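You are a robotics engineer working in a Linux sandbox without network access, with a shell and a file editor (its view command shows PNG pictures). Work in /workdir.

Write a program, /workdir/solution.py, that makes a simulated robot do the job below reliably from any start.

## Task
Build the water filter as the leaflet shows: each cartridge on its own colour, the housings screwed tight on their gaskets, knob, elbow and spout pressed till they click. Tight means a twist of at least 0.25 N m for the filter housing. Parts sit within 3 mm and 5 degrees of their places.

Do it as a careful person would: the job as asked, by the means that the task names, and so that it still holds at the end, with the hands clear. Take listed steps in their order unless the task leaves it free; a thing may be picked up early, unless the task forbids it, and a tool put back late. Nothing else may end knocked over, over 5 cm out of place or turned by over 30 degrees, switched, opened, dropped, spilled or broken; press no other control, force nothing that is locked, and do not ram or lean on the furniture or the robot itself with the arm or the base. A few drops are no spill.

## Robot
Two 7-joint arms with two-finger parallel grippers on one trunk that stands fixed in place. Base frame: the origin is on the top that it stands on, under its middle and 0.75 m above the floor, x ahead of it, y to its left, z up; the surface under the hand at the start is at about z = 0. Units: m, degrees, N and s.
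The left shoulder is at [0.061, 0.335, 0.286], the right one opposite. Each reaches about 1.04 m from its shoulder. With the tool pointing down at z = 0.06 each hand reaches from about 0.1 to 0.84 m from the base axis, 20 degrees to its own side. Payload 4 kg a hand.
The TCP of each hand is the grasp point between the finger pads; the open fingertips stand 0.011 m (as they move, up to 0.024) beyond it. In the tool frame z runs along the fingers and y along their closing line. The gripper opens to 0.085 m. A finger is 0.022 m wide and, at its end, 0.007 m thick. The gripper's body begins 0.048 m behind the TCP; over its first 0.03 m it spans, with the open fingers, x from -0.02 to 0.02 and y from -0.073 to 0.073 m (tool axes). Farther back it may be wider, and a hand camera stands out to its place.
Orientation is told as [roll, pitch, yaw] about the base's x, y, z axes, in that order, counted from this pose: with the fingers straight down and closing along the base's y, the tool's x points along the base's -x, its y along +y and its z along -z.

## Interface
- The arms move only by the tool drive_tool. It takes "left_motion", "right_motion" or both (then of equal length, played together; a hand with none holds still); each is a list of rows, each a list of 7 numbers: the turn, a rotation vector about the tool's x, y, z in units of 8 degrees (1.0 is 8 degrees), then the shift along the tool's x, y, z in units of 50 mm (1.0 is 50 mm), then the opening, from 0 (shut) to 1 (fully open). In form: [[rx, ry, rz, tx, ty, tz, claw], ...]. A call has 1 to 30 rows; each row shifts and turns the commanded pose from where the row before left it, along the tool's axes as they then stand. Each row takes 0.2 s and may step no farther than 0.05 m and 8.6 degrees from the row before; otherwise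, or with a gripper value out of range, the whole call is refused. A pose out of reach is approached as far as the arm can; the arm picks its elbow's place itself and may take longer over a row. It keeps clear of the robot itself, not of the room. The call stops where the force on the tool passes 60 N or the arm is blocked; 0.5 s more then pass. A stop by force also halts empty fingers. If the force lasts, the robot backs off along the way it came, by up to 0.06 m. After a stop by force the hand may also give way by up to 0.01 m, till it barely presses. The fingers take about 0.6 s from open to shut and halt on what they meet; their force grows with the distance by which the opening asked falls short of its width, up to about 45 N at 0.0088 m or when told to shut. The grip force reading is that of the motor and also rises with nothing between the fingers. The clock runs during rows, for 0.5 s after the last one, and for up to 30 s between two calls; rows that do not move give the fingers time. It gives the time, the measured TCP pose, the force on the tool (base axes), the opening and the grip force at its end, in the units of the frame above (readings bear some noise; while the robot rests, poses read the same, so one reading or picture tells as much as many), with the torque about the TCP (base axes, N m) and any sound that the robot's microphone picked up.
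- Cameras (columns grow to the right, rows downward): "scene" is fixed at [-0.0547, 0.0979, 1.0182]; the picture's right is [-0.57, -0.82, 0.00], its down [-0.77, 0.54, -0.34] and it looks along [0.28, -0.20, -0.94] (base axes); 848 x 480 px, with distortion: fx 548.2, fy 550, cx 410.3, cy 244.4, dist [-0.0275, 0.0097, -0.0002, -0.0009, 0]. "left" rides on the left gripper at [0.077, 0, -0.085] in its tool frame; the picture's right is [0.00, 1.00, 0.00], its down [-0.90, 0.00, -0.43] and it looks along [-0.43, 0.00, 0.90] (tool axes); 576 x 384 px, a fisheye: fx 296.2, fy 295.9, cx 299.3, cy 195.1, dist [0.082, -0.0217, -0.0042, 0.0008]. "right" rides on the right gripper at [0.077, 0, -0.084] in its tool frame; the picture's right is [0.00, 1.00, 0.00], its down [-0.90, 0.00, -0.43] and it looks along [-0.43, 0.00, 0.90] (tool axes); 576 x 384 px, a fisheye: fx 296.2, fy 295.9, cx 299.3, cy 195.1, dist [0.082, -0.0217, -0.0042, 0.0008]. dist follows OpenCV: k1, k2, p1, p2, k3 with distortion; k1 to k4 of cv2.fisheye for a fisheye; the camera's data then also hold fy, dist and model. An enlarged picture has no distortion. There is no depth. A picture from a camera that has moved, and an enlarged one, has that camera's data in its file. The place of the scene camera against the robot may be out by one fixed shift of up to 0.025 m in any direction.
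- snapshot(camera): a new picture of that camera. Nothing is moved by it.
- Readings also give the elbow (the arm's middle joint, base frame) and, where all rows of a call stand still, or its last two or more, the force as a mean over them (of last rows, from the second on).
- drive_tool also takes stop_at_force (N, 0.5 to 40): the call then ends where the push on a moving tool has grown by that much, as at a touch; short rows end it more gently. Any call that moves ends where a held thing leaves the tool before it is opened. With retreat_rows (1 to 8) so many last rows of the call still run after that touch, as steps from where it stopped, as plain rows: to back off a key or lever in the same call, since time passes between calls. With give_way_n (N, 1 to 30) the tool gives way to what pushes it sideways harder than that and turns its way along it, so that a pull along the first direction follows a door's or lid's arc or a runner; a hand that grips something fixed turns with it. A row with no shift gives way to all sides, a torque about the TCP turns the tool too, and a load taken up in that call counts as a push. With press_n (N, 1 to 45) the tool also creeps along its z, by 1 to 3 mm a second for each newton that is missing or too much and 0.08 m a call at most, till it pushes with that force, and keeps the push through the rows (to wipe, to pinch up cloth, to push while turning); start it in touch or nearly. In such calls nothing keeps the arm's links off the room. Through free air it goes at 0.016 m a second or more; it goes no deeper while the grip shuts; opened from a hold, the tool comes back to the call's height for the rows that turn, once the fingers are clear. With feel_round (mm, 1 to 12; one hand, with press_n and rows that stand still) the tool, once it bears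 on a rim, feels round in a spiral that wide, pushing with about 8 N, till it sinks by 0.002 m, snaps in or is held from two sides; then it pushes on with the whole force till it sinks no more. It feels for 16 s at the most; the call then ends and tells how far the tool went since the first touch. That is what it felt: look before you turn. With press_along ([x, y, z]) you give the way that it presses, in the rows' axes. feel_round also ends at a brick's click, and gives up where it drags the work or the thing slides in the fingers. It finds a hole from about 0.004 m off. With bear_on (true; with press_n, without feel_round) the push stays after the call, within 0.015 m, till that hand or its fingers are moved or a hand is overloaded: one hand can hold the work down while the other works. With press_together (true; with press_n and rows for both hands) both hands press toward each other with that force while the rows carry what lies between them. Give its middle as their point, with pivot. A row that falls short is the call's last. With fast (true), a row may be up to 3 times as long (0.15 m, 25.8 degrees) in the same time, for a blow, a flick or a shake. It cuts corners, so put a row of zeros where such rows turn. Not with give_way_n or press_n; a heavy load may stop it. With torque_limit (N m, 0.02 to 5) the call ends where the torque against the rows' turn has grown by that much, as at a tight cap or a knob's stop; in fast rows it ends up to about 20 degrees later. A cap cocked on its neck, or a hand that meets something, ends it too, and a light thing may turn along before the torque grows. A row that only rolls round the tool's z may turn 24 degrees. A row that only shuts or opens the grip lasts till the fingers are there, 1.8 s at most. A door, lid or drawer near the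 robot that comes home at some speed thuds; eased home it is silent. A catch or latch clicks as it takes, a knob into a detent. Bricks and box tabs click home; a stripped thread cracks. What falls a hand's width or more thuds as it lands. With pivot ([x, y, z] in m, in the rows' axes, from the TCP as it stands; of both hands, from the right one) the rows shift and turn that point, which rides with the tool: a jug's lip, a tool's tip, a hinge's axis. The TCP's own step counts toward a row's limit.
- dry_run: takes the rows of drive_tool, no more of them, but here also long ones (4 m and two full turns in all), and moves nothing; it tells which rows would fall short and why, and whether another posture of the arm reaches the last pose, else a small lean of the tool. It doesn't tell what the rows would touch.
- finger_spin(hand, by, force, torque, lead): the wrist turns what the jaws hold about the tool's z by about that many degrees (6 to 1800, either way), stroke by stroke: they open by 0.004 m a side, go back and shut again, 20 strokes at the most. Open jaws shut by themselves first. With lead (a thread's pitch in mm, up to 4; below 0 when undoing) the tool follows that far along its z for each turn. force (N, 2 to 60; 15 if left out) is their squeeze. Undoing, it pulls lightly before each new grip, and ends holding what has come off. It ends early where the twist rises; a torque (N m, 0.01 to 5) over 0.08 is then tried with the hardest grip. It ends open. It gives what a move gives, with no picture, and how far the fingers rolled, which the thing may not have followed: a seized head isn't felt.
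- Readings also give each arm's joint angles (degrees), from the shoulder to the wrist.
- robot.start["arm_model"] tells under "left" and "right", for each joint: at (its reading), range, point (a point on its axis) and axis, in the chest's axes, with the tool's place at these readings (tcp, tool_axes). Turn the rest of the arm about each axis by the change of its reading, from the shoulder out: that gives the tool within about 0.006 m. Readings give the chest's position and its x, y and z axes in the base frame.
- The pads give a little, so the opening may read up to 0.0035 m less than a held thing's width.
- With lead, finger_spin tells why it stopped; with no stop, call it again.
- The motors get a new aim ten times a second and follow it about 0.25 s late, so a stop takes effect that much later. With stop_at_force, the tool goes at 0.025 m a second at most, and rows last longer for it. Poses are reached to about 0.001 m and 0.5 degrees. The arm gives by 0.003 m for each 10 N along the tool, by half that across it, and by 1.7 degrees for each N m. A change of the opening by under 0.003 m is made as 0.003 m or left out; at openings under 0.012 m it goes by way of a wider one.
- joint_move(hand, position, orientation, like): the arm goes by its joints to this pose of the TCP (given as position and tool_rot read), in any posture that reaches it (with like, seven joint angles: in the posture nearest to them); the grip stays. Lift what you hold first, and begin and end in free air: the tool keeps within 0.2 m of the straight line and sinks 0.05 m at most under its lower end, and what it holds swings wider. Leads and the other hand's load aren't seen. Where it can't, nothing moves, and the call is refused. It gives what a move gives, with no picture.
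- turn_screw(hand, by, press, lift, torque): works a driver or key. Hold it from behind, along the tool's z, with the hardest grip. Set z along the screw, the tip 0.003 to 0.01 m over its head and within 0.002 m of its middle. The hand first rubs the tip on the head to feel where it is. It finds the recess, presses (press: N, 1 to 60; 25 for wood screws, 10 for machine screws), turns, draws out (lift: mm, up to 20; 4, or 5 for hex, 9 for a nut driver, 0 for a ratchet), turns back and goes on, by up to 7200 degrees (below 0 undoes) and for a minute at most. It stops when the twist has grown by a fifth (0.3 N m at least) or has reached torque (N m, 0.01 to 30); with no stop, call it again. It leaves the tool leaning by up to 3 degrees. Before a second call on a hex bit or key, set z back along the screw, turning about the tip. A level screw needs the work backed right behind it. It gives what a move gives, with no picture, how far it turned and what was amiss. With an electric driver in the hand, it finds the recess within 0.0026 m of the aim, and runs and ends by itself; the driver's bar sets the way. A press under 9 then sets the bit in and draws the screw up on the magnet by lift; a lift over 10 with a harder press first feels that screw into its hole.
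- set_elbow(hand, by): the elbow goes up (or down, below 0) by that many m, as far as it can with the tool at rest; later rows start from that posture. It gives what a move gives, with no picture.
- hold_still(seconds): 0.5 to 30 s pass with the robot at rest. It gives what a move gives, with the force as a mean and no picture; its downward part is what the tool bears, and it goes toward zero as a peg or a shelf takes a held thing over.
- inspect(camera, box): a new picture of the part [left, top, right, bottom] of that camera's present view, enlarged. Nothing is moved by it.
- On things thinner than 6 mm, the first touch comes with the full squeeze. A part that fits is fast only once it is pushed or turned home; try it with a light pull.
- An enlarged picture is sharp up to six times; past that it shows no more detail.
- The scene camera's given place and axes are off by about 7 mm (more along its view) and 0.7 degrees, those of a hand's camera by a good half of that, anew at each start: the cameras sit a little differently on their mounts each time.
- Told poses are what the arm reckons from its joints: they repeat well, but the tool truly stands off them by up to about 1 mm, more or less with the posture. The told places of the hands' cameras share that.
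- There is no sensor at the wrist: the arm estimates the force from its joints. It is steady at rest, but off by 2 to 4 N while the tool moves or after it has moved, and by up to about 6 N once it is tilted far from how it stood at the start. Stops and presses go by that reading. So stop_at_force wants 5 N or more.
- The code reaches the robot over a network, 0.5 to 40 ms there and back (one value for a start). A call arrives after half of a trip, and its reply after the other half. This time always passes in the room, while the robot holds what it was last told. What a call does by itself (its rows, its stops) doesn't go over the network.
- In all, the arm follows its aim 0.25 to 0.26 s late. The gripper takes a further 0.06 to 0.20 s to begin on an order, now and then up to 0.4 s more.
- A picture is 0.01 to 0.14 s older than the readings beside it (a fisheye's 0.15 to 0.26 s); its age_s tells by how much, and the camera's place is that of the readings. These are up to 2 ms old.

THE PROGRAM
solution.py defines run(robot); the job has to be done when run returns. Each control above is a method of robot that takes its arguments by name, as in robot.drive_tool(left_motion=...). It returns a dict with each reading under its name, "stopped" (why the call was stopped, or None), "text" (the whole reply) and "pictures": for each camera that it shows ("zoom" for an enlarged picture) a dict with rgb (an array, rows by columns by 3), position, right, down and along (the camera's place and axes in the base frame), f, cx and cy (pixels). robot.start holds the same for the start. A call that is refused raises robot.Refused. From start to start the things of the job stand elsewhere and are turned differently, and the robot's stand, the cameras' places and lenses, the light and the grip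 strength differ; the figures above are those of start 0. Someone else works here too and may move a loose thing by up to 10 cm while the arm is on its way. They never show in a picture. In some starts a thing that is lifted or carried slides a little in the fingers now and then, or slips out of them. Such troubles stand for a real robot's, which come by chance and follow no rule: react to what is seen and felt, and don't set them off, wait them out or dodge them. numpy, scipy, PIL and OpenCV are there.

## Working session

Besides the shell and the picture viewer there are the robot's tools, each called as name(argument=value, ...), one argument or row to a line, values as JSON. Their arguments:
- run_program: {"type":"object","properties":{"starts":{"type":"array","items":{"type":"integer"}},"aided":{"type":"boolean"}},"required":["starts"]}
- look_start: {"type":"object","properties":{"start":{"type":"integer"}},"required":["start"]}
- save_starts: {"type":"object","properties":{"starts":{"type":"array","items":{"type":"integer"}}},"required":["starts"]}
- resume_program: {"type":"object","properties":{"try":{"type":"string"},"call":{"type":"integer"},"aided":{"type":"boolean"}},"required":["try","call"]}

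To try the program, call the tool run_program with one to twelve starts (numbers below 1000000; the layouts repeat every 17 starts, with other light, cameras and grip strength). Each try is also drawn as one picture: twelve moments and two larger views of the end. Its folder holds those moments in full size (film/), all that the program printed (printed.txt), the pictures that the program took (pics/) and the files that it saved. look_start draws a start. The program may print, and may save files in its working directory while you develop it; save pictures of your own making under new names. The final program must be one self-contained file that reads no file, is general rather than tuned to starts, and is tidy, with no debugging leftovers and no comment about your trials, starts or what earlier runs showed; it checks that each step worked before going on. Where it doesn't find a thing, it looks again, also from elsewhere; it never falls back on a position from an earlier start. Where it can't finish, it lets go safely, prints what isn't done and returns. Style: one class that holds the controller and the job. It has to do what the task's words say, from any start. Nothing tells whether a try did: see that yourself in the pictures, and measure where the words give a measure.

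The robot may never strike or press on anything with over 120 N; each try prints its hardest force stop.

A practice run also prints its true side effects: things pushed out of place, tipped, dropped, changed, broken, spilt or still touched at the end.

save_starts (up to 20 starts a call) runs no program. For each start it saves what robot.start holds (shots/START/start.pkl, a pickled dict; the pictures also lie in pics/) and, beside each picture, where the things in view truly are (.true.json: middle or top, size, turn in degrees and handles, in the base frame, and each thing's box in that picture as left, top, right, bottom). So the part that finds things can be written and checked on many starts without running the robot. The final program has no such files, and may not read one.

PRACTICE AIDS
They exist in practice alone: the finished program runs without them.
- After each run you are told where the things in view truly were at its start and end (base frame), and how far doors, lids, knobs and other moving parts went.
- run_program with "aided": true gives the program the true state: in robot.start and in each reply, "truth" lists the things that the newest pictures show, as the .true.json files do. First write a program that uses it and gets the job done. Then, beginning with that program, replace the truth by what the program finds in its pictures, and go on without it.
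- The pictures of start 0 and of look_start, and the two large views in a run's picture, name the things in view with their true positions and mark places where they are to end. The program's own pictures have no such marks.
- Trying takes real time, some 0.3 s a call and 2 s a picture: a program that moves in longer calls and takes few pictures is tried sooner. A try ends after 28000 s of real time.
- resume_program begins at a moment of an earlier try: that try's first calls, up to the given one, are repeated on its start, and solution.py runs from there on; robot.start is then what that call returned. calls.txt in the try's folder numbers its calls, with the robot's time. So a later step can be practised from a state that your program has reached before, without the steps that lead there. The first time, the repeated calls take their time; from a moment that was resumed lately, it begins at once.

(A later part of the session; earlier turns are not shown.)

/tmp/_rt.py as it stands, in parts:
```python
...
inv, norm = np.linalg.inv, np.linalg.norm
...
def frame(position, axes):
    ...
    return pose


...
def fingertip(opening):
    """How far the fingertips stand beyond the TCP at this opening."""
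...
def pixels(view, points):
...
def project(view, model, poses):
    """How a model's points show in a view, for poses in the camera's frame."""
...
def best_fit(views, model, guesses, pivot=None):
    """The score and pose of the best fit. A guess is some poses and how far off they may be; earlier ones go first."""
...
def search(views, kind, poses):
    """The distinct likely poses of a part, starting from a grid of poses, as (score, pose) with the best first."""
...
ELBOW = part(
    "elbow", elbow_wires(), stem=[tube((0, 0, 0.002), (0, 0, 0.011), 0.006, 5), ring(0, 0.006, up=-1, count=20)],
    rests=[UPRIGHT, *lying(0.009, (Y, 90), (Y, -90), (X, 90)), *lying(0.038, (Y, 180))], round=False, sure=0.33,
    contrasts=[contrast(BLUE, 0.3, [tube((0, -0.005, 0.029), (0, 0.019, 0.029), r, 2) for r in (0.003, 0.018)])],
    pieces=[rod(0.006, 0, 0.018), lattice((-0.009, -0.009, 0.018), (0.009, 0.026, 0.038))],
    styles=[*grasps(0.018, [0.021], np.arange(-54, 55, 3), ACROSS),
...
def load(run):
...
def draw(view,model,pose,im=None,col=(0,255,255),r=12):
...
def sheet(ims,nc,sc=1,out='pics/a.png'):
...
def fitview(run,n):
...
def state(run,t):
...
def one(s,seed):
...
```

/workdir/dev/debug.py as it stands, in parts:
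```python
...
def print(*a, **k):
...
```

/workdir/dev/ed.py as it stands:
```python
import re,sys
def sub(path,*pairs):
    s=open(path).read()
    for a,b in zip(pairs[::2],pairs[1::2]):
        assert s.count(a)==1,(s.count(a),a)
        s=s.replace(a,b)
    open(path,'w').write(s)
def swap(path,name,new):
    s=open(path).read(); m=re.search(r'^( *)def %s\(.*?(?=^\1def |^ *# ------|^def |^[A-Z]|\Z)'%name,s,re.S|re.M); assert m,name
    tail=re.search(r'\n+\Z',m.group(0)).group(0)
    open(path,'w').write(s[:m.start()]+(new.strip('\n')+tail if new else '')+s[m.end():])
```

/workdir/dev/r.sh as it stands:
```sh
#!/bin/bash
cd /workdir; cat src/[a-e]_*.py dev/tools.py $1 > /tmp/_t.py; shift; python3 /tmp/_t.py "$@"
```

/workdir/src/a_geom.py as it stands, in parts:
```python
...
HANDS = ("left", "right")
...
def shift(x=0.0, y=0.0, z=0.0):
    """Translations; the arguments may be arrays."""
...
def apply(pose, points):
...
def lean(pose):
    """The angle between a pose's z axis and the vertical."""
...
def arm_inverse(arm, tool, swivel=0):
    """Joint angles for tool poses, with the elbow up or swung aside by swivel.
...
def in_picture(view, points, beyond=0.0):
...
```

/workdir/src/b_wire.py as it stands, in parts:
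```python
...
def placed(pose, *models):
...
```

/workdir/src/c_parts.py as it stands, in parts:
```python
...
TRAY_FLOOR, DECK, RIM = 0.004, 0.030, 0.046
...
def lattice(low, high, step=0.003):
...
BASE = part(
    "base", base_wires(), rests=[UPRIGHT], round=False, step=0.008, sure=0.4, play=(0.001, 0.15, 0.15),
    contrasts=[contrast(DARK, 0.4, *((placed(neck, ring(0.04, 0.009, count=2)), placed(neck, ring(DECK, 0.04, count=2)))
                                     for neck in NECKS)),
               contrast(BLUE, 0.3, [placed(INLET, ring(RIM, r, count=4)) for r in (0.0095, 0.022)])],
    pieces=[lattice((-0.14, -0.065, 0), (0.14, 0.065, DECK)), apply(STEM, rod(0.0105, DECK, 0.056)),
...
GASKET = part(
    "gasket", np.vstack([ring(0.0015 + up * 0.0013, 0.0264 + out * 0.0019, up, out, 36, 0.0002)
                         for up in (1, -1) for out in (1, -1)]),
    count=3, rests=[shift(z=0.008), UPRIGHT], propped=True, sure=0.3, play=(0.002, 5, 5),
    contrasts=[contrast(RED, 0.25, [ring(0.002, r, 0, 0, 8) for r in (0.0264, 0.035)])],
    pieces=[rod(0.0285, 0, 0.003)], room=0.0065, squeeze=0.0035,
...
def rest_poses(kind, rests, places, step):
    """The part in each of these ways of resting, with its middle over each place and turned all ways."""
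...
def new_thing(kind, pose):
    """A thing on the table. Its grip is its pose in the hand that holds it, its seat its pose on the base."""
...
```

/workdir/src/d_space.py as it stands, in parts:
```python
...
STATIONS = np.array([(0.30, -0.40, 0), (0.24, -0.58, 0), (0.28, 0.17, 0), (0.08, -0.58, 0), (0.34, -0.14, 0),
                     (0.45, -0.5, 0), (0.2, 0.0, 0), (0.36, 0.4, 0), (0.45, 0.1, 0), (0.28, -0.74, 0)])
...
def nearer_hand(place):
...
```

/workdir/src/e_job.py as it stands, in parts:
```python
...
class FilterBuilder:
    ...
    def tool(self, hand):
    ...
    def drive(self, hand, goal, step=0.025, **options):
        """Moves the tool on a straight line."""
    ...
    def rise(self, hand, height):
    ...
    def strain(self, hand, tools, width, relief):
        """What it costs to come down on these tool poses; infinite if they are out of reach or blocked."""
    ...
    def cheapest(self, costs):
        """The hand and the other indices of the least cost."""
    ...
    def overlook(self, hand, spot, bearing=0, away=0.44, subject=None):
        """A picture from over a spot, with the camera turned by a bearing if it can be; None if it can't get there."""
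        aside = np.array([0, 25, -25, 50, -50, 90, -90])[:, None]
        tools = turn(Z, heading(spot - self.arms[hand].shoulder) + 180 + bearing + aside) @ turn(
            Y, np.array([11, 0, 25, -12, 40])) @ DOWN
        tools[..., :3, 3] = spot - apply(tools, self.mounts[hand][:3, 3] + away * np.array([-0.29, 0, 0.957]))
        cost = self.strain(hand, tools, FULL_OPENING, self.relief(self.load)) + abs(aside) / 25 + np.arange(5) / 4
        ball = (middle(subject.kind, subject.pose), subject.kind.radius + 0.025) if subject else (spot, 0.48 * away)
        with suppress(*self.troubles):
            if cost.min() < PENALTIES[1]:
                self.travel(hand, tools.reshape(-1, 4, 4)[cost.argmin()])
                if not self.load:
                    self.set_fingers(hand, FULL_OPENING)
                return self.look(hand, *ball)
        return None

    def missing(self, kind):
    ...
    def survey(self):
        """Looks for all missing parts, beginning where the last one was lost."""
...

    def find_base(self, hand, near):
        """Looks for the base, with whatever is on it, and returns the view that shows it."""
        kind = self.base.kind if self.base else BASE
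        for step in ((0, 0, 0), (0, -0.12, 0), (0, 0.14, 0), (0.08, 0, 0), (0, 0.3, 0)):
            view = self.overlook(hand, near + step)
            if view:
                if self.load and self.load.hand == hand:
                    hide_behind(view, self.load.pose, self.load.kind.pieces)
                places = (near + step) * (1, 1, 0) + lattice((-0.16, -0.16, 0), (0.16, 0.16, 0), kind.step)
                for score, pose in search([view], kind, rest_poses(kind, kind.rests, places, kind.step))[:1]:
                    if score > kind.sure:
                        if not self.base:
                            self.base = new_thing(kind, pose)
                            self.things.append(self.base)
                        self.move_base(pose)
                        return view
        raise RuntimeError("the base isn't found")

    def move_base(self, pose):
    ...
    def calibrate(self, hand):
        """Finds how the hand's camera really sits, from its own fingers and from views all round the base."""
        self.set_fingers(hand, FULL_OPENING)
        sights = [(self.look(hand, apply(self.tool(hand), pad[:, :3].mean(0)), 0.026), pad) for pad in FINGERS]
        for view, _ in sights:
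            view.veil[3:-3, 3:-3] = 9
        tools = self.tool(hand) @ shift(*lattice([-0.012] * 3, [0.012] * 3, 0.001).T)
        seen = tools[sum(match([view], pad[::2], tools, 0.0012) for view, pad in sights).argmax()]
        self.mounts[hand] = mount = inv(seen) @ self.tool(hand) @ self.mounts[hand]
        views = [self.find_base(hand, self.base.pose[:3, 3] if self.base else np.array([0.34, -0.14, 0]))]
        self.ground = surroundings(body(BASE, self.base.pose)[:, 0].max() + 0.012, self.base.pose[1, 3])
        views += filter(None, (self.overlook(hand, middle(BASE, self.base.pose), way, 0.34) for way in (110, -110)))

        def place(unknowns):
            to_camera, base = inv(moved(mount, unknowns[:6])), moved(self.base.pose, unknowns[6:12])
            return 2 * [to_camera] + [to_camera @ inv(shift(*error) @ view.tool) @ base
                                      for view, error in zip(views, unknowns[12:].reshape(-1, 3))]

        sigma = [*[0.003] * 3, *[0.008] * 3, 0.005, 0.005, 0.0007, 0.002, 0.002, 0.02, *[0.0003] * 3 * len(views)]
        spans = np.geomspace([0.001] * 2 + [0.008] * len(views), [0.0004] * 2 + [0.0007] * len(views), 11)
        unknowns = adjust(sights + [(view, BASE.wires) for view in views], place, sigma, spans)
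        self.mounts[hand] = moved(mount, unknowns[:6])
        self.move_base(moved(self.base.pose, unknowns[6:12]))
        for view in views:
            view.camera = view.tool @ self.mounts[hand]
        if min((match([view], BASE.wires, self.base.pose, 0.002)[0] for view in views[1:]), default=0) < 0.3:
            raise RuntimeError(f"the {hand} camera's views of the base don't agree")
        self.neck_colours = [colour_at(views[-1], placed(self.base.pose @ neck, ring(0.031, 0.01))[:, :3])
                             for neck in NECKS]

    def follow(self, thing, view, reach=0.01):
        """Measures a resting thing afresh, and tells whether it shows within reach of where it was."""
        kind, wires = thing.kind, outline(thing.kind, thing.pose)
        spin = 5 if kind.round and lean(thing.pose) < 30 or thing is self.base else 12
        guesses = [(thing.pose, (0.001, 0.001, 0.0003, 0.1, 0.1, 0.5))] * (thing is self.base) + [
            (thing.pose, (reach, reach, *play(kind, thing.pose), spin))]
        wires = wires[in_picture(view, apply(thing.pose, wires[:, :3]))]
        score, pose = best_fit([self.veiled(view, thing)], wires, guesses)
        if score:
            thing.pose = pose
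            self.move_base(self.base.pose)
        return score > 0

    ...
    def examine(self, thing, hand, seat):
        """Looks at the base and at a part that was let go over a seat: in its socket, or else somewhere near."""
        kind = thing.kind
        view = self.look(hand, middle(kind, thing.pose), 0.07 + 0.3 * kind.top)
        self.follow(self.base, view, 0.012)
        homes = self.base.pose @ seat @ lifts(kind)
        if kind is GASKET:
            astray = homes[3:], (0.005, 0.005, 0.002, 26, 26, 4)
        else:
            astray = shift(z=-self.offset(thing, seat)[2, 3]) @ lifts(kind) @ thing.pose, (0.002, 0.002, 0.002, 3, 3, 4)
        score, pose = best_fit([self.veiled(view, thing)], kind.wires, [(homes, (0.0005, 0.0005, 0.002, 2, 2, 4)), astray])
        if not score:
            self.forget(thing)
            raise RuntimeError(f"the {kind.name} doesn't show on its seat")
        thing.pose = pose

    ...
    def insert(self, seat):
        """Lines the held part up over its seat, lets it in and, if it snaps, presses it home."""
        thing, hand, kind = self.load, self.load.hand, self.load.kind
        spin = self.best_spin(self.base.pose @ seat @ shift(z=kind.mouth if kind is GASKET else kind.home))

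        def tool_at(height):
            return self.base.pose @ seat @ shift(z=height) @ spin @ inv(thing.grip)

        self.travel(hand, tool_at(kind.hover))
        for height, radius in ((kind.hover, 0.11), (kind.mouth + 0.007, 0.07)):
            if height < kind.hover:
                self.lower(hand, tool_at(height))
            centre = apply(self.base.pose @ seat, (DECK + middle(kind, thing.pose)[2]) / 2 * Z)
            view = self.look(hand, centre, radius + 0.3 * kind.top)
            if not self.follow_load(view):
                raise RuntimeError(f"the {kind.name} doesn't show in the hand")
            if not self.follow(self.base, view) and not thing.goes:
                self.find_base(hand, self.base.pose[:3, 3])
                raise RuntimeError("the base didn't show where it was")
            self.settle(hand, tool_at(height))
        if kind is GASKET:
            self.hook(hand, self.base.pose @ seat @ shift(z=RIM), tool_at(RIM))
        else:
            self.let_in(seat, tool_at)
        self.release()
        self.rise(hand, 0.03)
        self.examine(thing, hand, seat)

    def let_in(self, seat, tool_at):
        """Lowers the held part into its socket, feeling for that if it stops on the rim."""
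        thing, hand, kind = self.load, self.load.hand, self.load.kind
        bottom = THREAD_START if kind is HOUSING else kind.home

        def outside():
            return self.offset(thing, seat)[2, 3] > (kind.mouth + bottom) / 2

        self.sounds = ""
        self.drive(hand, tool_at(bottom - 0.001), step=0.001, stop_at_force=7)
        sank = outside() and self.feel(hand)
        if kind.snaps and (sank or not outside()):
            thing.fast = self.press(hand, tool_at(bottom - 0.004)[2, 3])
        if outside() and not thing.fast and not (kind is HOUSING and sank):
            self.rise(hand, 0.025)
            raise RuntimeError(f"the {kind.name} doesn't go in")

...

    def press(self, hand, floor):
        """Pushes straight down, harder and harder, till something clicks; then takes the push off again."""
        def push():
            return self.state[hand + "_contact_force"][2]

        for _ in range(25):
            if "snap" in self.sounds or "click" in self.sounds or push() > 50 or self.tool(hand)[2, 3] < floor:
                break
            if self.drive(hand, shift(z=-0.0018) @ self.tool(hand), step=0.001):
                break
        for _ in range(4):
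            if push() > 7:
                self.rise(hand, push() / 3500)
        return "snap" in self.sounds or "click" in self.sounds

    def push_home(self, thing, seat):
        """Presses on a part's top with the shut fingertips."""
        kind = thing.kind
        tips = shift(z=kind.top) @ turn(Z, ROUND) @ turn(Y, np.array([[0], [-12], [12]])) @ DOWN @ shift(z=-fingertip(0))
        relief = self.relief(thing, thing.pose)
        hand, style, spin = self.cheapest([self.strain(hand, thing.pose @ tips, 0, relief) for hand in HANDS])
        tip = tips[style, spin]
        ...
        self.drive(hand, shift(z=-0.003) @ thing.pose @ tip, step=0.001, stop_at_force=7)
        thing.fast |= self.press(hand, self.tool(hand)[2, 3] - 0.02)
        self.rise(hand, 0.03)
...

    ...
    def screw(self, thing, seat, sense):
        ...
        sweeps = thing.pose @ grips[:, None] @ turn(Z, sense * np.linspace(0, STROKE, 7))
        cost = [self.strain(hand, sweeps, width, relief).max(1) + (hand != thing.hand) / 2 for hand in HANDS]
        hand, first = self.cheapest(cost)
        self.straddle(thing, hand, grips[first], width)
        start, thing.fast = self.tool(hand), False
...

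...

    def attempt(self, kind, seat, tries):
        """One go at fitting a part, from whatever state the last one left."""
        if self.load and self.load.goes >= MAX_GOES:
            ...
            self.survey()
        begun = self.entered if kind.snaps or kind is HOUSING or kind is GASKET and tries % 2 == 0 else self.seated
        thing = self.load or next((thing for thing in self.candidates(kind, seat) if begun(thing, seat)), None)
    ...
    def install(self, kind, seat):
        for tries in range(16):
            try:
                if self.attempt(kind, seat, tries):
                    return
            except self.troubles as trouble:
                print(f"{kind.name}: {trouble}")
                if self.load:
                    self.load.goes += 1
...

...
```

```bash
cd /workdir; cat > dev/spins.py <<'E'
import re,sys,glob,numpy as np
for f in sys.argv[1:]:
    L=open(f+'/log.txt').read().split('\n'); prev=None; out=[]; q=[]
    for l in L:
        m=re.search(r'\. ([dfj]) ([lr]) \d+ (\[.*?\]) F (\[.*?\]).* q (\[.*?\])',l)
        if l.strip().endswith('screw'): out=[]; q=[]
        if m:
            p=np.array(eval(m[3]))
            if m[1]=='f':
                if not out: p0=prev; qs=pq
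                out.append('%.0f,%.0f'%tuple((p-prev)[:2])); q=(m[2],p0[:2].round(),qs,pq,m[5],m[4])
            prev=p; pq=m[5]
        if out and 'follow base' in l: print(f[-7:],*q,' '.join(out),'|',l.split('base')[1][:45]); out=[]
E
python3 dev/spins.py runs/023_* runs/026_*
```

```text
start34 l [ 339. -112.] [1, -61] [2, -60] [0, -53] [-0.6, 0.1, -0.3] 1,2 2,1 2,2 1,1 2,3 1,1 2,2 0,0 2,2 1,1 |  #89 0.73 True d (0.5 -0.6 -0.1|0.0 -0.0 -0.2
start34 r [ 254. -133.] [-2, 48] [-29, 34] [-28, 30] [-1.3, -0.3, -0.1] -0,1 -2,2 -1,2 -3,3 -1,1 -2,2 -0,1 -2,3 -1,1 -1,-0 |  #101 0.85 True d (-0.5 -0.4 0.0|0.0 -0.0 0.1
start34 r [425. -92.] [-1, 41] [-20, 28] [-19, 24] [-0.7, 0.7, -1.2] -0,1 -0,1 -0,3 -1,2 -1,2 -0,2 -2,2 -1,-0 3,-3 2,-0 |  #115 0.65 True d (0.6 -0.5 -0.0|0.0 0.0 -0.8
start35 r [ 287. -181.] [-1, 56] [-26, 45] [-25, 38] [0.3, 0.6, 0.0] -0,2 -1,2 -1,2 -0,2 -0,2 -1,1 1,1 0,-0 0,2 -1,1 |  #75 0.63 True d (-0.5 0.8 0.1|-0.0 -0.0 0.5)
start35 r [ 369. -150.] [-1, 50] [-23, 37] [-22, 31] [0.3, 1.0, -0.3] -1,2 -1,2 -1,3 -1,3 -1,2 -1,3 -1,2 0,1 2,1 0,0 |  #87 0.63 True d (0.0 -0.1 0.1|0.0 0.0 -0.1)
start35 l [ 204. -210.] [1, -134] [16, -126] [14, -119] [0.0, -0.5, -0.4] -0,2 -0,3 0,1 0,0 0,-1 1,-0 -1,1 1,6 -6,11 -5,3 |  #105 0.58 True d (-6.7 2.6 0.3|0.0 0.0 -2.0)
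start35 l [ 201. -202.] [-2, -4] [-2, -4] [-2, -3] [-0.3, -0.6, -1.4] 0,0 |  #110 0.78 True d (4.2 1.0 -0.2|-0.0 0.0 0.1)
start36 l [ 263. -187.] [-1, -40] [-4, -41] [-6, -35] [0.3, 0.3, -0.7] 2,-1 1,-0 2,-1 2,-0 1,-1 2,-0 3,-0 3,1 3,-0 0,0 |  #75 0.63 True d (0.3 0.8 -0.1|-0.0 0.0 -0.2)
start36 r [ 278. -101.] [-4, 92] [-42, 70] [-40, 63] [0.8, 0.7, 2.4] -2,0 -4,1 -2,0 -3,-1 -1,-0 -1,-1 -3,-0 -10,3 -10,-2 -3,-3 |  #90 0.49 True d (-1.3 0.3 -0.0|-0.0 0.0 0.9)
start36 l [ 246. -273.] [-1, -34] [-3, -35] [-5, -29] [-0.1, 1.8, -0.9] 3,-1 3,-1 5,1 3,0 3,-0 3,-1 4,0 4,-1 4,-0 -1,0 |  #105 0.71 True d (-1.3 0.5 0.0|-0.0 0.0 0.5)
start37 r [ 351. -162.] [0, 34] [-19, 23] [-17, 17] [-0.6, 0.1, -0.2] 0,1 1,-0 0,0 -0,-0 -0,0 0,-0 -0,0 0,-0 -0,1 0,0 |  #79 0.70 True d (-0.5 -0.9 0.1|-0.0 0.0 0.5)
start37 l [ 279. -110.] [-1, -79] [4, -76] [2, -68] [0.1, -0.9, -0.3] 1,0 -0,-0 1,1 2,1 2,1 2,3 1,0 3,2 2,2 -0,1 |  #91 0.80 True d (0.4 1.3 -0.0|0.0 0.0 -0.2)
start37 r [ 421. -213.] [0, 5] [-7, 1] [-5, -4] [-0.7, -1.6, -1.3] 1,1 1,0 0,-0 0,-1 -0,0 -0,0 1,0 -0,-2 2,1 0,-1 |  #106 0.60 True d (0.4 -1.9 -0.0|-0.0 -0.0 0.
start38 r [ 359. -221.] [-2, 79] [-26, 65] [-26, 63] [-2.0, -0.6, -1.1] -1,1 -3,2 -2,2 -1,2 -2,2 -2,1 -2,2 -2,2 -1,2 -2,-1 |  #89 0.70 True d (-0.5 -0.1 -0.1|-0.0 0.0 0.2
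start38 r [ 300. -288.] [0, 101] [-22, 91] [-21, 83] [-1.6, -0.5, 0.4] -1,1 -1,2 -2,2 -2,2 -1,2 -0,1 -1,2 -2,1 -3,2 0,0 |  #101 0.81 True d (0.2 -1.1 -0.0|-0.0 0.0 0.1
start38 r [ 416. -154.] [-2, 82] [-30, 64] [-29, 60] [0.3, 0.1, 0.3] -2,1 -3,1 -3,2 -2,2 -1,1 -2,1 -2,2 -2,2 -2,2 -1,0 |  #116 0.61 True d (-0.9 0.7 -0.3|0.0 -0.0 0.9
start41 r [ 356. -156.] [-2, 88] [-33, 69] [-32, 65] [-0.2, 1.5, -1.1] -1,2 -4,1 -1,1 -2,1 -3,1 -1,1 -3,2 -1,1 -2,1 -1,-0 |  #79 0.62 True d (-0.9 -0.2 -0.1|0.0 -0.0 -0.
start41 r [359. -66.] [-1, 107] [-41, 81] [-39, 75] [1.6, 0.4, 0.6] -3,-0 -3,-0 -1,0 -1,-0 -2,0 -3,-1 -3,-0 -3,1 -7,0 -1,-1 |  #91 0.64 True d (-0.2 0.6 0.1|0.0 0.0 0.6)
start41 r [ 353. -242.] [-1, 132] [-40, 109] [-38, 103] [0.6, 1.1, -1.8] -1,-0 -0,0 -3,-1 -1,-1 -2,-0 -1,-1 -0,0 -6,3 -11,-2 -2,-4 |  #108 0.49 True d (-4.2 -1.3 -0.2|-0.0 0.0 -0
start42 r [ 281. -192.] [1, 86] [-32, 71] [-30, 62] [-0.5, 0.7, -0.3] -2,1 -4,1 -2,1 -2,1 -4,1 -1,0 -2,1 -3,0 -2,1 -1,-0 |  #75 0.50 True d (-2.3 0.0 -0.3|0.0 -0.0 0.1)
start42 r [ 283. -105.] [-3, 101] [-43, 76] [-41, 70] [0.0, -0.3, 0.3] -2,0 -2,1 -2,1 -2,1 -2,1 -2,1 -1,1 -1,2 -4,1 -1,-1 |  #90 0.59 True d (-3.9 3.4 0.6|-0.0 0.0 1.0)
start51 l [ 339. -111.] [1, -61] [2, -60] [1, -56] [0.7, -1.6, -1.7] 2,1 1,0 2,1 0,0 -0,-0 2,0 2,1 2,1 2,1 0,-1 |  #80 0.66 True d (0.2 0.0 -0.1|0.0 -0.0 -0.1)
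start51 r [ 254. -133.] [-1, 29] [-25, 19] [-21, 4] [-0.1, -0.8, -0.2] 1,2 -0,1 2,-1 1,1 0,2 0,2 1,1 1,2 1,-0 0,0 |  #92 0.85 True d (0.5 -0.7 0.0|0.0 -0.0 0.0)
start51 l [425. -91.] [2, -112] [17, -104] [15, -98] [0.7, -0.9, 1.3] -0,2 -1,2 -1,3 -1,2 0,3 -0,3 -1,2 -1,4 0,4 -0,1 |  #106 0.70 True d (0.7 0.7 -0.1|0.0 -0.0 0.6)
start52 r [ 287. -182.] [-1, 58] [-26, 45] [-24, 38] [0.0, -1.2, 1.1] -0,1 2,-1 0,1 1,-0 0,-0 0,1 1,0 0,2 1,-0 0,-1 |  #76 0.62 True d (0.7 0.7 0.1|-0.0 -0.0 -0.0)
start52 r [ 370. -151.] [1, 50] [-23, 36] [-19, 25] [0.1, 0.7, 0.2] 0,1 1,0 0,0 0,-2 1,0 0,0 0,0 0,-0 1,-0 1,-0 |  #90 0.59 True d (0.5 0.4 0.0|0.0 -0.0 0.2)
start52 r [ 204. -212.] [-1, 43] [-51, 33] [-49, 26] [0.3, -0.4, -0.3] -1,2 -1,1 1,-0 2,0 -0,-1 -1,1 1,-0 -1,0 1,-1 1,0 |  #107 0.62 True d (0.4 -0.5 0.1|-0.0 -0.0 -0.
start55 r [ 359. -220.] [-1, 79] [-27, 64] [-25, 57] [-0.5, 0.6, -1.1] -2,2 -1,2 -1,1 -2,1 -2,2 -2,2 -2,2 -3,2 -1,1 -2,-0 |  #76 0.72 True d (-1.3 0.5 -0.1|0.0 -0.0 0.2)
start55 r [ 299. -287.] [-1, 100] [-22, 92] [-21, 88] [2.1, 0.3, -1.7] -1,2 -1,2 -0,2 -0,2 -0,1 0,1 -1,2 1,1 0,2 -0,-0 |  #93 0.80 True d (-0.4 -0.9 0.0|-0.0 0.0 -0.1
start55 r [ 415. -154.] [-2, 82] [-30, 65] [-28, 58] [0.5, 0.8, -1.5] -2,2 -3,2 -2,2 -1,1 -3,1 -2,2 -3,2 -3,3 -4,2 -1,-0 |  #108 0.71 True d (-1.1 1.9 -0.0|0.0 -0.0 -0.
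start56 r [ 368. -151.] [-1, 64] [-27, 48] [-24, 41] [-0.5, 0.0, 0.0] -1,2 -1,2 -0,1 0,2 -1,3 -1,2 -0,2 1,1 0,2 2,1 |  #78 0.72 True d (0.6 -0.0 -0.1|0.0 -0.0 0.5)
start56 r [ 289. -188.] [-1, 54] [-25, 42] [-24, 37] [-0.4, 0.6, -0.9] -0,1 0,-0 0,-0 -0,1 -1,1 -1,2 -2,3 -0,1 1,-0 -1,0 |  #90 0.86 True d (-0.1 -0.2 -0.0|0.0 0.0 0.1)
start56 r [ 448. -114.] [-2, 55] [-23, 42] [-23, 42] [-1.0, 0.5, 0.0] -1,2 -0,2 0,1 -0,2 0,2 -0,2 -0,3 0,1 -1,2 1,-0 |  #105 0.73 True d (0.2 -0.4 0.0|0.0 -0.0 0.2)
start59 r [ 281. -191.] [-3, 84] [-32, 72] [-30, 67] [1.2, -0.6, 0.3] -1,1 -1,2 -2,1 -3,1 -0,1 -2,2 -2,1 -1,0 -1,1 -1,-1 |  #80 0.59 True d (-0.6 0.2 0.0|0.1 -0.0 0.3)
start59 r [ 284. -103.] [-2, 101] [-43, 76] [-38, 61] [2.1, -0.4, -0.4] -2,-0 -1,-0 -2,-1 -2,-1 -1,-1 1,0 -0,-1 -4,0 -8,-2 -6,-5 |  #95 0.00 False d (0.0 0.0 0.0|0.0 0.0 0.0)
start63 r [ 361. -232.] [-1, 61] [-21, 49] [-14, 26] [-1.5, 0.8, -1.8] -0,2 -1,3 0,2 -1,4 0,2 -1,2 -1,3 -1,2 -1,2 -1,0 |  #79 0.43 True d (0.0 -0.8 -0.0|-0.0 -0.0 -0.
start63 r [ 272. -243.] [1, 48] [-18, 41] [-15, 26] [0.0, 0.9, -3.2] -0,1 -1,2 0,1 -0,0 -0,-1 0,0 0,-0 1,-0 -0,-1 -1,0 |  #91 0.83 True d (0.2 -0.4 0.0|-0.0 -0.0 -0.4
start63 r [ 446. -220.] [-2, 61] [-21, 49] [-19, 43] [-1.8, 0.4, -0.6] -0,1 0,0 0,-0 0,0 0,-0 -0,-1 -1,2 -0,1 -1,1 0,1 |  #103 0.51 True d (-0.5 -0.1 -0.0|0.0 0.0 -0.
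```

```bash
cd /workdir; cat >> dev/sim.py <<'E'
def zoom(run,n,J,hand,opening=.085):
    f=sorted(glob.glob(f'/workdir/runs/{run}/pics/*_zoom.png'))[n-1]
    j=json.load(open(f[:-4]+'.json')); j['rgb']=cv2.imread(f)[:,:,::-1]
    st=pickle.load(open('/workdir/shots/0/start.pkl','rb')); l=J.lenses[hand]
    F=[q for q in pickle.load(open(f'/workdir/runs/{run}/fits.pkl','rb')) if q['name']!='x' and abs(np.linalg.norm(inv(q['tool'])@q['camera']-J.mounts[hand]))<1e-4][0]
    g=sorted(glob.glob(f'/workdir/runs/{run}/pics/*_zoom.png'))[F['pic']-1]; k=json.load(open(g[:-4]+'.json'))
    return f,j,F,k
E
cat > /tmp/a.py <<'E'
F=pickle.load(open('runs/026_start52/fits.pkl','rb')); print([(f['n'],f['pic']) for f in F if 97<f['n']<102])
fs=sorted(glob.glob('runs/026_start52/pics/*_zoom.png')); print(len(fs)); print(json.load(open(fs[0][:-4]+'.json')))
v=fitview('026_start59',95); a=draw(v,v.F['model'].astype(float),v.F['pose']); 
p=[f['pic'] for f in F if f['n']==99][0]
sheet([a]+[cv2.imread(f) for f in fs[p:p+2]],3,.8)
E
dev/r.sh /tmp/a.py
```

```text
[(98, 87), (99, 88), (100, 94), (101, 95)]
105
{'position': [0.2969, -0.0442, 0.3653], 'right': [0.0006, 1.0, 0.0011], 'down': [0.9033, -0.001, 0.4291], 'along': [0.4291, 0.0008, -0.9033], 'f': 932.2, 'cx': 748.2, 'cy': -23.5, 'age_s': 0.196}
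```

View /workdir/pics/a.png

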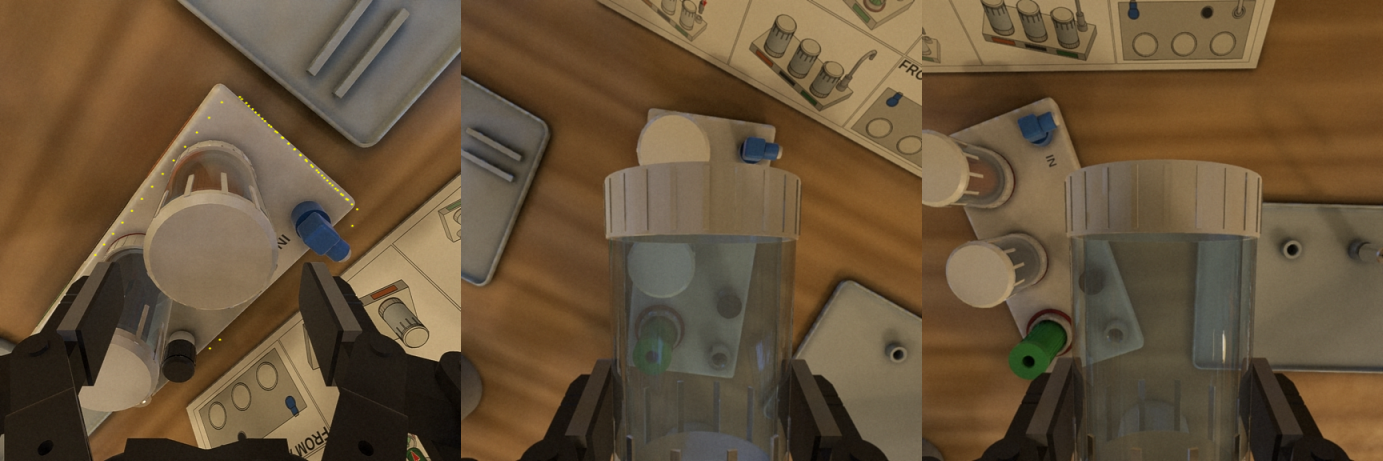

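```bash
cd /workdir; cat > /tmp/a.py <<'E'
def ps(p): return '(%.1f %.1f %.1f|%.1f %.1f %.1f)' % (*p[:3, 3] * 1e3, *Rotation.from_matrix(p[:3, :3]).as_rotvec(degrees=True))
v=fitview('026_start59',95); m=v.F['model'].astype(float); g=v.F['pose']; ims=[]
print(len(m), project(v,m,inv(v.camera)@g).seen.sum(), project(v,m,inv(v.camera)@g).facing.sum())
SHOWS=-1
for sp in ((.012,.012,.001,.15,.15,5),(.012,.012,.001,.15,.15,6),(.02,.02,.001,.15,.15,8)):
    s,p=best_fit([v],m,[(g,sp)]); print(s,ps(frame(p[:3,3]-g[:3,3],p[:3,:3]@g[:3,:3].T))); ims.append(draw(v,m,p))
sheet(ims,3,.8)
E
dev/r.sh /tmp/a.py
```

```text
352 56 138
0.20187843256983265 (-4.5 2.9 -0.2|-0.0 0.0 0.7)
0.7565852801005045 (-5.6 1.7 0.1|-0.0 -0.0 2.3)
0.7565188937717013 (-5.6 1.7 0.1|-0.0 -0.0 2.3)
```

View /workdir/pics/a.png

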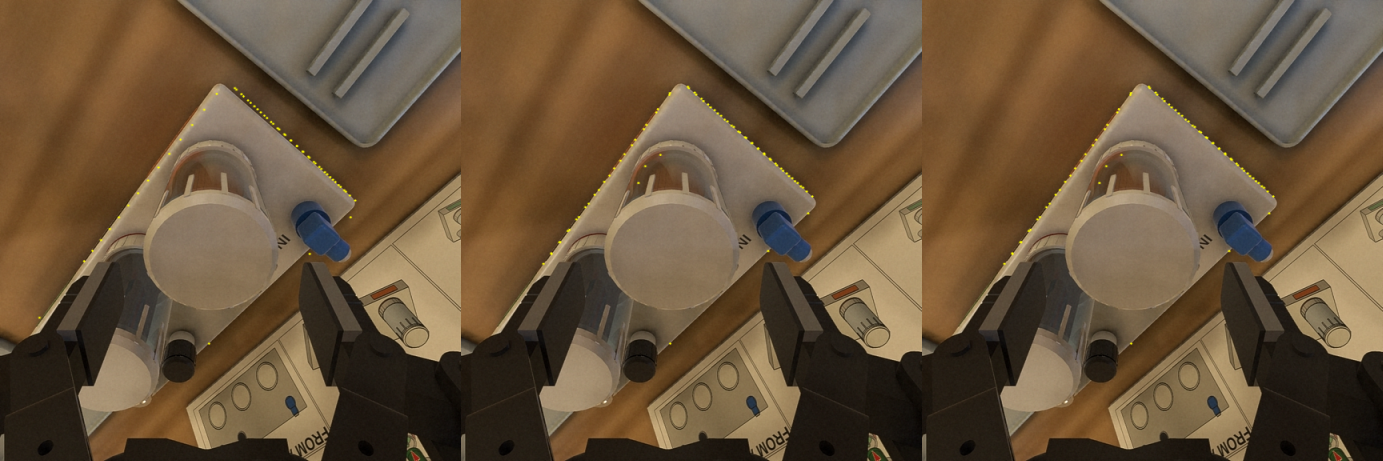

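```bash
cd /workdir; cat > /tmp/e4.py <<'E'
import sys; sys.path.insert(0,'/workdir/dev')
from ed import *
A='/workdir/src/a_geom.py'; B='/workdir/src/b_wire.py'; C='/workdir/src/c_parts.py'; D='/workdir/src/d_space.py'; E='/workdir/src/e_job.py'
swap(E,'find_base','''
    def find_base(self, hand=None):
        """Looks for the base, with whatever is on it, and returns the view that shows it, if there is one."""
        near = self.base.pose[:3, 3] * (1, 1, 0) if self.base else STATIONS[4]
        hand = hand or (HANDS[self.load.hand == "left"] if self.load else nearer_hand(near))
        kind = self.base.kind if self.base else BASE
        fitted = [placed(thing.seat, thing.kind.wires) for thing in self.things if thing.seat is not None]
        kind = Record(**{**vars(kind), "wires": np.vstack([kind.wires, *fitted])})
        for spot in near + [(0, 0, 0), (0, -0.12, 0), (0, 0.14, 0), (0.08, 0, 0), (0, 0.3, 0)]:
            view = self.overlook(hand, spot)
            if view and self.base and self.follow(self.base, view, 0.02):
                return view
            places = spot + lattice((-0.16, -0.16, 0), (0.16, 0.16, 0), kind.step)
            for score, pose in search([view], kind, rest_poses(kind, kind.rests, places, kind.step))[:1] if view else ():
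                if score > kind.sure:
                    if not self.base:
                        self.base = new_thing(BASE, pose)
                        self.things.append(self.base)
                    self.move_base(pose)
                    return view
        return None
''')
sub(E,'''        views = [self.find_base(hand, self.base.pose[:3, 3] if self.base else np.array([0.34, -0.14, 0]))]
''','''        views = [self.find_base(hand)]
        if not views[0]:
            raise RuntimeError("the base isn't found")
''','''        spin = 5 if kind.round and lean(thing.pose) < 30 or thing is self.base else 12
''','''        spin = 5 if kind.round and lean(thing.pose) < 30 else 10
''','self.follow(self.base, view, 0.012)','self.follow(self.base, view, 0.018)',
'''            if not self.follow(self.base, view) and not thing.goes:
                self.find_base(hand, self.base.pose[:3, 3])
''','''            due = not thing.goes and in_picture(view, apply(self.base.pose @ seat, DECK * Z))
            if not self.follow(self.base, view) and due:
                self.find_base()
''',
'''        if not self.load:
            self.survey()
''','''        if not self.load:
            if troubled:
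                self.find_base()
            self.survey()
''','def attempt(self, kind, seat, tries):','def attempt(self, kind, seat, troubled):',
'kind is GASKET and tries % 2 == 0','kind is GASKET and troubled % 2 == 0',
'''        """One go at fitting a part, from whatever state the last one left."""''','''        """One go at fitting a part, from whatever state the goes before left, of which so many were troubled."""''',
'''        for tries in range(16):
            try:
                if self.attempt(kind, seat, tries):
                    return
            except self.troubles as trouble:
                print(f"{kind.name}: {trouble}")
''','''        troubled = 0
        for _ in range(16):
            try:
                if self.attempt(kind, seat, troubled):
                    return
            except self.troubles as trouble:
                print(f"{kind.name}: {trouble}")
                troubled += 1
''',
'''        cost = [self.strain(hand, sweeps, width, relief).max(1) + (hand != thing.hand) / 2 for hand in HANDS]
        hand, first = self.cheapest(cost)
''','''        costs = [self.strain(hand, sweeps, width, relief) + (arm_inverse(self.arms[hand], sweeps)[0][..., 6] / 50) ** 2
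                 + (hand != thing.hand) / 2 for hand in HANDS]  # far from its middle, the wrist rolls less truly
        hand, first = self.cheapest(np.max(costs, axis=2))
''','''thing.fast = self.press(hand, tool_at(bottom - 0.004)[2, 3])''','''thing.fast = self.press(hand, tool_at(bottom - 0.004)[2, 3]) == "clicked"''',
'''thing.fast |= self.press(hand, self.tool(hand)[2, 3] - 0.02)''','''thing.fast |= self.press(hand, self.tool(hand)[2, 3] - 0.02) in ("clicked", "firm")''')
swap(E,'press','''
    def press(self, hand, floor):
        """Pushes straight down, harder and harder, takes the push off again, and tells what ended it."""
        def outcome():
            if "snap" in self.sounds or "click" in self.sounds:
                return "clicked"
            return "firm" if push() > 48 else "low" if self.tool(hand)[2, 3] < floor else None

        def push():
            return self.state[hand + "_contact_force"][2]

        for _ in range(25):
            if outcome() or self.drive(hand, shift(z=-0.0018) @ self.tool(hand), step=0.001):
                break
        ending = outcome()
        for _ in range(4):
            if push() > 7:
                self.rise(hand, push() / 3500)
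        return ending
''')
E
python3 /tmp/e4.py; awk '$1>=150 && $1<=240' runs/026_start51/log.txt | cut -c1-200 | head -70
```

```text
 150.5       . d l 4 [216.9, -75.9, 122.8] F [-1.4, -0.8, 0.5] T 0.01 w 0.0181 q [-2, 4] 
 151.5    load #4 0.57 True d (-5.9 -0.1 7.3|-0.1 -3.7 0.0)
 151.5    follow base #5 0.70 True d (0.3 0.1 -0.2|-0.0 0.0 0.0)
 153.4       . d l 1 [219.8, -80.2, 129.0] F [-1.5, -0.1, -0.9] T 0.02 w 0.0181 q [-2, 4] 
 154.1       . d l 1 [218.5, -79.8, 127.7] F [-1.4, -0.1, -0.8] T 0.0 w 0.0181 q [-2, 4] 
 154.1       . settled (-0.0 0.6 0.4|-0.3 -0.1 0.1)
 155.6       . d l 5 [219.2, -79.7, 106.2] F [0.7, 1.0, 0.2] T 0.13 w 0.0181 q [-2, 3] 8 
 156.6    load #6 0.54 True d (0.3 0.0 -0.1|-0.1 0.5 -0.0)
 156.6    follow base #7 0.72 True d (-0.1 0.2 -0.1|-0.0 -0.0 0.1)
 158.6       . d l 1 [219.1, -79.8, 105.4] F [1.0, 0.8, 0.8] T 0.22 w 0.0181 q [-2, 3] 
 158.6       . settled (0.1 -0.2 0.4|-0.1 -0.1 -0.1)
 162.5       . d l 24 [219.0, -80.0, 93.8] F [0.4, 0.8, 2.1] T 0.25 w 0.0181 q [-2, 3] 7 row 17 (left hand): touch
 172.8       . d l 2 [218.3, -74.4, 79.4] F [0.5, -0.9, 1.9] T -0.03 w 0.0181 q [-3, 4] 10 4 row 2 (left hand): it sank and bears again, or is held from two sides; the commanded pose is now the measur
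 173.7       . d l 2 [218.3, -74.5, 79.3] F [0.4, -0.1, 5.4] T -0.02 w 0.0181 q [-3, 4] 
 174.6       . d l 2 [218.3, -74.8, 79.1] F [-0.1, 1.1, 9.9] T -0.03 w 0.0181 q [-3, 4] 
 175.5       . d l 2 [218.3, -74.9, 79.0] F [-0.5, 2.1, 14.1] T -0.03 w 0.0181 q [-3, 3] 
 176.4       . d l 2 [218.0, -74.8, 78.8] F [-0.8, 2.7, 16.4] T -0.03 w 0.0181 q [-3, 3] 
 177.3       . d l 2 [218.0, -74.9, 78.7] F [-0.9, 3.6, 20.6] T -0.03 w 0.0181 q [-3, 3] 
 178.1       . d l 1 [218.0, -74.7, 79.0] F [-0.2, 1.5, 10.3] T -0.03 w 0.0181 q [-3, 3] 
 178.8       . d l 1 [217.9, -74.5, 79.2] F [0.3, 0.2, 4.1] T -0.03 w 0.0181 q [-3, 3] 
 178.8    press False
 180.1       . d l 3 [218.0, -74.6, 78.2] F [0.3, -1.6, 0.3] T 0.03 w 0.0315 q [-3, 3] 
 181.2       . d l 3 [217.8, -74.3, 108.4] F [-1.0, 0.5, 0.0] T -0.09 w 0.0315 q [-3, 4] 
 182.2    follow base #8 0.65 True d (-0.1 -0.1 -0.2|-0.0 -0.0 -0.1)
 182.2    examine #9 0.68 (0.3 0.5 29.4|1.0 -0.2 0.3) lean 1.0 False
 182.2   push_home
 183.7       . d l 2 [217.8, -74.0, 140.2] F [-2.1, -2.2, -1.4] T -0.13 w 0.0315 q [-4, 4] 
 185.7       . j l 0 [216.5, -69.3, 139.9] F [-2.8, -3.1, -0.7] T 0.0 w 0.0315 q [-2, 6] 
 186.6       . d l 2 [217.2, -70.6, 111.1] F [-2.0, 0.7, 1.3] T 0.16 w 0.0315 q [-2, 5] 
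 188.1       . d l 3 [217.1, -70.6, 111.1] F [-1.9, 0.8, 1.3] T 0.12 w 0.0 q [-2, 5] 
 189.1    follow base #10 0.77 True d (-0.2 0.1 -0.1|-0.0 0.0 0.0)
 189.1    examine #11 0.69 (-0.2 -0.1 29.3|0.1 0.6 -0.1) lean 0.6 False
 190.4       . d l 1 [216.4, -69.4, 99.3] F [-1.2, 0.8, 0.8] T 0.01 w 0.0 q [-3, 7] 
 190.4       . settled (-0.0 0.4 -0.3|-0.0 0.2 0.2)
 193.2       . d l 12 [216.4, -69.0, 92.9] F [-0.6, 0.7, 2.4] T 0.11 w 0.0 q [-3, 7] 7 row 12 (left hand): touch
 194.1       . d l 2 [216.5, -69.2, 92.8] F [-0.8, 1.4, 6.1] T 0.09 w 0.0 q [-3, 7] 
 195.0       . d l 2 [216.6, -69.3, 92.8] F [-1.1, 2.1, 8.4] T 0.09 w 0.0 q [-3, 7] 
 195.9       . d l 2 [216.6, -69.4, 92.7] F [-1.5, 3.2, 12.6] T 0.1 w 0.0 q [-3, 7] 
 196.8       . d l 2 [216.6, -69.5, 92.7] F [-2.1, 4.5, 17.0] T 0.1 w 0.0 q [-3, 7] 
 197.7       . d l 2 [216.6, -69.5, 92.6] F [-2.5, 5.7, 21.4] T 0.09 w 0.0 q [-3, 7] 
 198.6       . d l 2 [216.6, -69.5, 92.6] F [-2.6, 6.3, 23.5] T 0.1 w 0.0 q [-3, 7] 
 199.5       . d l 2 [216.6, -69.7, 92.5] F [-2.9, 7.4, 27.7] T 0.1 w 0.0 q [-3, 7] 
 200.4       . d l 2 [216.7, -69.7, 92.4] F [-3.2, 8.5, 31.9] T 0.1 w 0.0 q [-3, 7] 
 201.3       . d l 2 [216.5, -69.2, 91.6] F [-3.6, 9.7, 34.8] T 0.04 w 0.0 q [-3, 7]  heard: snap
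 202.0       . d l 1 [216.1, -68.9, 91.7] F [-1.8, 3.8, 13.2] T 0.03 w 0.0 q [-3, 7] 
 202.7       . d l 1 [216.1, -69.0, 91.8] F [-1.5, 2.2, 4.8] T 0.04 w 0.0 q [-3, 7] 
 202.7    press True
 203.8       . d l 3 [216.7, -69.1, 120.7] F [-0.8, 0.4, -0.2] T -0.07 w 0.0 q [-4, 7] 
 205.3       . d l 3 [216.7, -69.2, 120.5] F [-0.9, 0.3, -0.1] T -0.06 w 0.0504 q [-4, 7] 
 206.3    follow base #12 0.80 True d (0.1 0.1 -0.1|-0.0 0.0 0.1)
 206.3    examine #13 0.72 (0.2 0.3 28.7|0.9 -0.3 -0.1) lean 1.0 True
 206.3 INSTALL knob
 206.3   plan knob right cost 0.7 tilt 5 w 0.026 [ 0.3547 -0.265   0.0141] lean 0 
 210.1       . j l 0 [459.8, 122.4, 262.6] F [-0.4, 0.6, -0.9] T 0.02 w 0.0504 q [-2, 5] 
 212.6       . j l 0 [459.6, 420.0, 420.4] F [-1.8, -0.1, 1.1] T -0.05 w 0.0504 q [1, 3] 
 217.9       . j r 0 [356.4, -264.7, 179.6] F [0.8, -1.8, -0.3] T 0.14 w 0.0853 q [-2, 6] 
 219.4       . d r 5 [355.6, -264.5, 65.4] F [0.4, 0.4, 0.5] T 0.18 w 0.0853 q [-1, 5] 
 220.9       . d r 3 [356.0, -264.0, 65.4] F [-0.1, -0.6, -1.0] T 0.27 w 0.0399 q [-1, 5] 
 221.9    follow knob #14 0.74 True d (-1.3 0.2 0.1|-0.1 -0.0 0.0)
 223.0       . d r 1 [355.1, -264.0, 65.4] F [0.3, 0.1, -0.5] T 0.18 w 0.0399 q [-1, 5] 
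 223.0       . settled (0.2 -0.2 -0.2|0.3 0.1 -0.0)
 224.7       . d r 6 [355.0, -264.6, 36.2] F [1.0, -1.0, 1.4] T 0.08 w 0.0399 q [0, 4] 8 
 225.7    follow knob #15 0.76 True d (-0.1 0.3 0.1|0.1 0.0 -0.0)
 226.8       . d r 1 [354.9, -263.0, 35.9] F [0.3, -1.6, 0.8] T 0.24 w 0.0399 q [0, 4] 
 227.5       . d r 1 [355.2, -264.8, 37.1] F [-0.9, -0.7, 0.0] T 0.08 w 0.0399 q [-1, 4] 
 228.2       . d r 1 [354.8, -263.2, 36.0] F [0.0, -1.3, 0.1] T 0.25 w 0.0399 q [0, 4] 
 228.2       . settled (0.2 -0.7 0.3|-0.3 -0.1 0.1)
 229.7       . d r 3 [354.9, -263.1, 36.0] F [-0.1, -1.4, 0.5] T 0.25 w 0.0256 q [0, 4] 
 231.6       . d r 7 [354.8, -263.0, 66.7] F [-0.2, -0.6, -1.7] T -0.18 w 0.0256 q [-1, 4] 20 
 231.6   insert
```

```bash
cd /workdir; cat > /tmp/a.py <<'E'
def ps(p): return '(%.1f %.1f %.1f|%.1f %.1f %.1f)' % (*p[:3, 3] * 1e3, *Rotation.from_matrix(p[:3, :3]).as_rotvec(degrees=True))
v=fitview('026_start51',4); m=v.F['model'].astype(float); g=v.F['prior']; ims=[draw(v,m,g)]
pts=np.vstack(ELBOW.pieces); pinch=pts[norm(apply(g,pts)-(fingertip(.018)-.008)*Z,axis=1).argmin()]
sunk = shift(*np.outer(np.arange(-0.002, 0.021, 0.002), -v.tool[2, :3]).T) @ g
print(ps(g),pinch,v.tool[2,:3])
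for G in [(g, (0.0005, 0.0005, 0.0005, 0.5, 1, 0.5)), (sunk, (0.001, 0.0005, 0.002, 1, 18, 1)),(sunk, (0.008, 0.0005, 0.002, 1, 18, 1)),(sunk, (0.008, 0.0005, 0.002, 1, 18, 1)),(g,(.008,.0005,.0005,1,18,1))]:
    SHOWS=-1
    s,p=best_fit([v],m,[G],pinch); print('%.2f'%s,ps(frame(p[:3,3]-g[:3,3],p[:3,:3]@g[:3,:3].T)),(apply(p,pinch)-apply(g,pinch))*1e3); ims.append(draw(v,m,p))
c=pixels(v,apply(g,m[:,:3].mean(0))).astype(int)
sheet([i[max(c[1]-110,0):max(c[1]-110,0)+220,c[0]-110:c[0]+110] for i in ims],3,2)
E
dev/r.sh /tmp/a.py;  awk '$1>=120 && $1<=151' runs/026_start51/log.txt | cut -c1-200 | head -70
```

```text
(11.6 0.2 46.8|115.9 -115.6 -21.1) [ 0.     -0.0003  0.0323] [-0.3567 -0.0065 -0.9342]
0.37 (0.5 0.3 0.3|0.0 0.1 0.0) [0.4421 0.2764 0.3212]
0.39 (-4.1 -0.1 2.6|0.1 -8.5 0.5) [ 0.4671 -0.1569  1.2306]
0.57 (-5.9 -0.1 7.2|-0.1 -3.7 0.0) [-3.9149 -0.1283  6.5856]
0.57 (-5.9 -0.1 7.3|-0.1 -3.7 0.0) [-3.9078 -0.1265  6.5987]
0.36 (0.3 0.1 0.2|0.8 -0.9 0.2) [0.7231 0.5247 0.059 ]
 123.0       . j l 0 [354.8, -325.0, 160.0] F [-0.1, -1.5, 0.3] T 0.01 w 0.0853 q [2, -142] 
 124.3       . d l 4 [355.2, -324.3, 84.1] F [-0.8, 0.1, 1.0] T -0.07 w 0.0853 q [0, -140] 
 125.8       . d l 3 [355.9, -324.5, 84.1] F [0.0, 0.1, -0.2] T -0.02 w 0.0323 q [0, -140] 
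 126.8    follow elbow #1 0.62 True d (0.2 1.7 -0.0|0.1 -0.1 1.6)
 128.1       . d l 1 [353.8, -323.2, 82.7] F [-0.3, 0.6, -0.1] T -0.06 w 0.0323 q [0, -141] 
 128.8       . d l 1 [355.4, -323.2, 83.9] F [-0.6, 0.6, -0.9] T -0.03 w 0.0323 q [1, -142] 
 128.8       . settled (-0.2 0.5 -0.3|0.1 0.0 -0.4)
 130.7       . d l 7 [354.8, -322.6, 51.5] F [-1.0, -0.8, 1.6] T 0.21 w 0.0323 q [0, -140] 8 
 131.7    follow elbow #2 0.55 True d (-0.5 0.2 -0.0|-0.1 0.0 -1.5)
 132.9       . d l 1 [354.5, -323.4, 51.2] F [0.0, -0.6, 1.1] T 0.0 w 0.0323 q [0, -139] 
 132.9       . settled (-0.3 -0.3 0.5|-0.1 0.5 -0.1)
 134.4       . d l 3 [355.1, -323.0, 51.6] F [0.2, -0.1, 1.2] T -0.06 w 0.0181 q [0, -139] 
 134.4   draw_out
 135.1       . d l 1 [355.1, -323.0, 51.6] F [0.3, -0.2, 1.4] T -0.06 w 0.0181 q [0, -139] 8 
 137.4       . d l 9 [354.1, -322.9, 96.7] F [-0.8, -1.7, -0.3] T -0.12 w 0.0181 q [1, -140] 20 
 138.4    follow holder #3 0.27 True d (-1.1 0.6 -0.2|0.0 0.0 -0.0)
 138.4   insert
 140.3       . d l 5 [353.2, -322.3, 219.9] F [-0.7, -2.0, 0.3] T 0.0 w 0.0181 q [3, -144] 
 144.8       . j l 0 [272.0, -205.0, 202.4] F [0.1, -1.4, 0.1] T -0.14 w 0.0181 q [0, -70] 
 149.2       . j l 0 [218.0, -74.5, 219.6] F [-0.3, -0.5, -1.0] T 0.11 w 0.0181 q [-1, 5] 
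 150.5       . d l 4 [216.9, -75.9, 122.8] F [-1.4, -0.8, 0.5] T 0.01 w 0.0181 q [-2, 4] 
```

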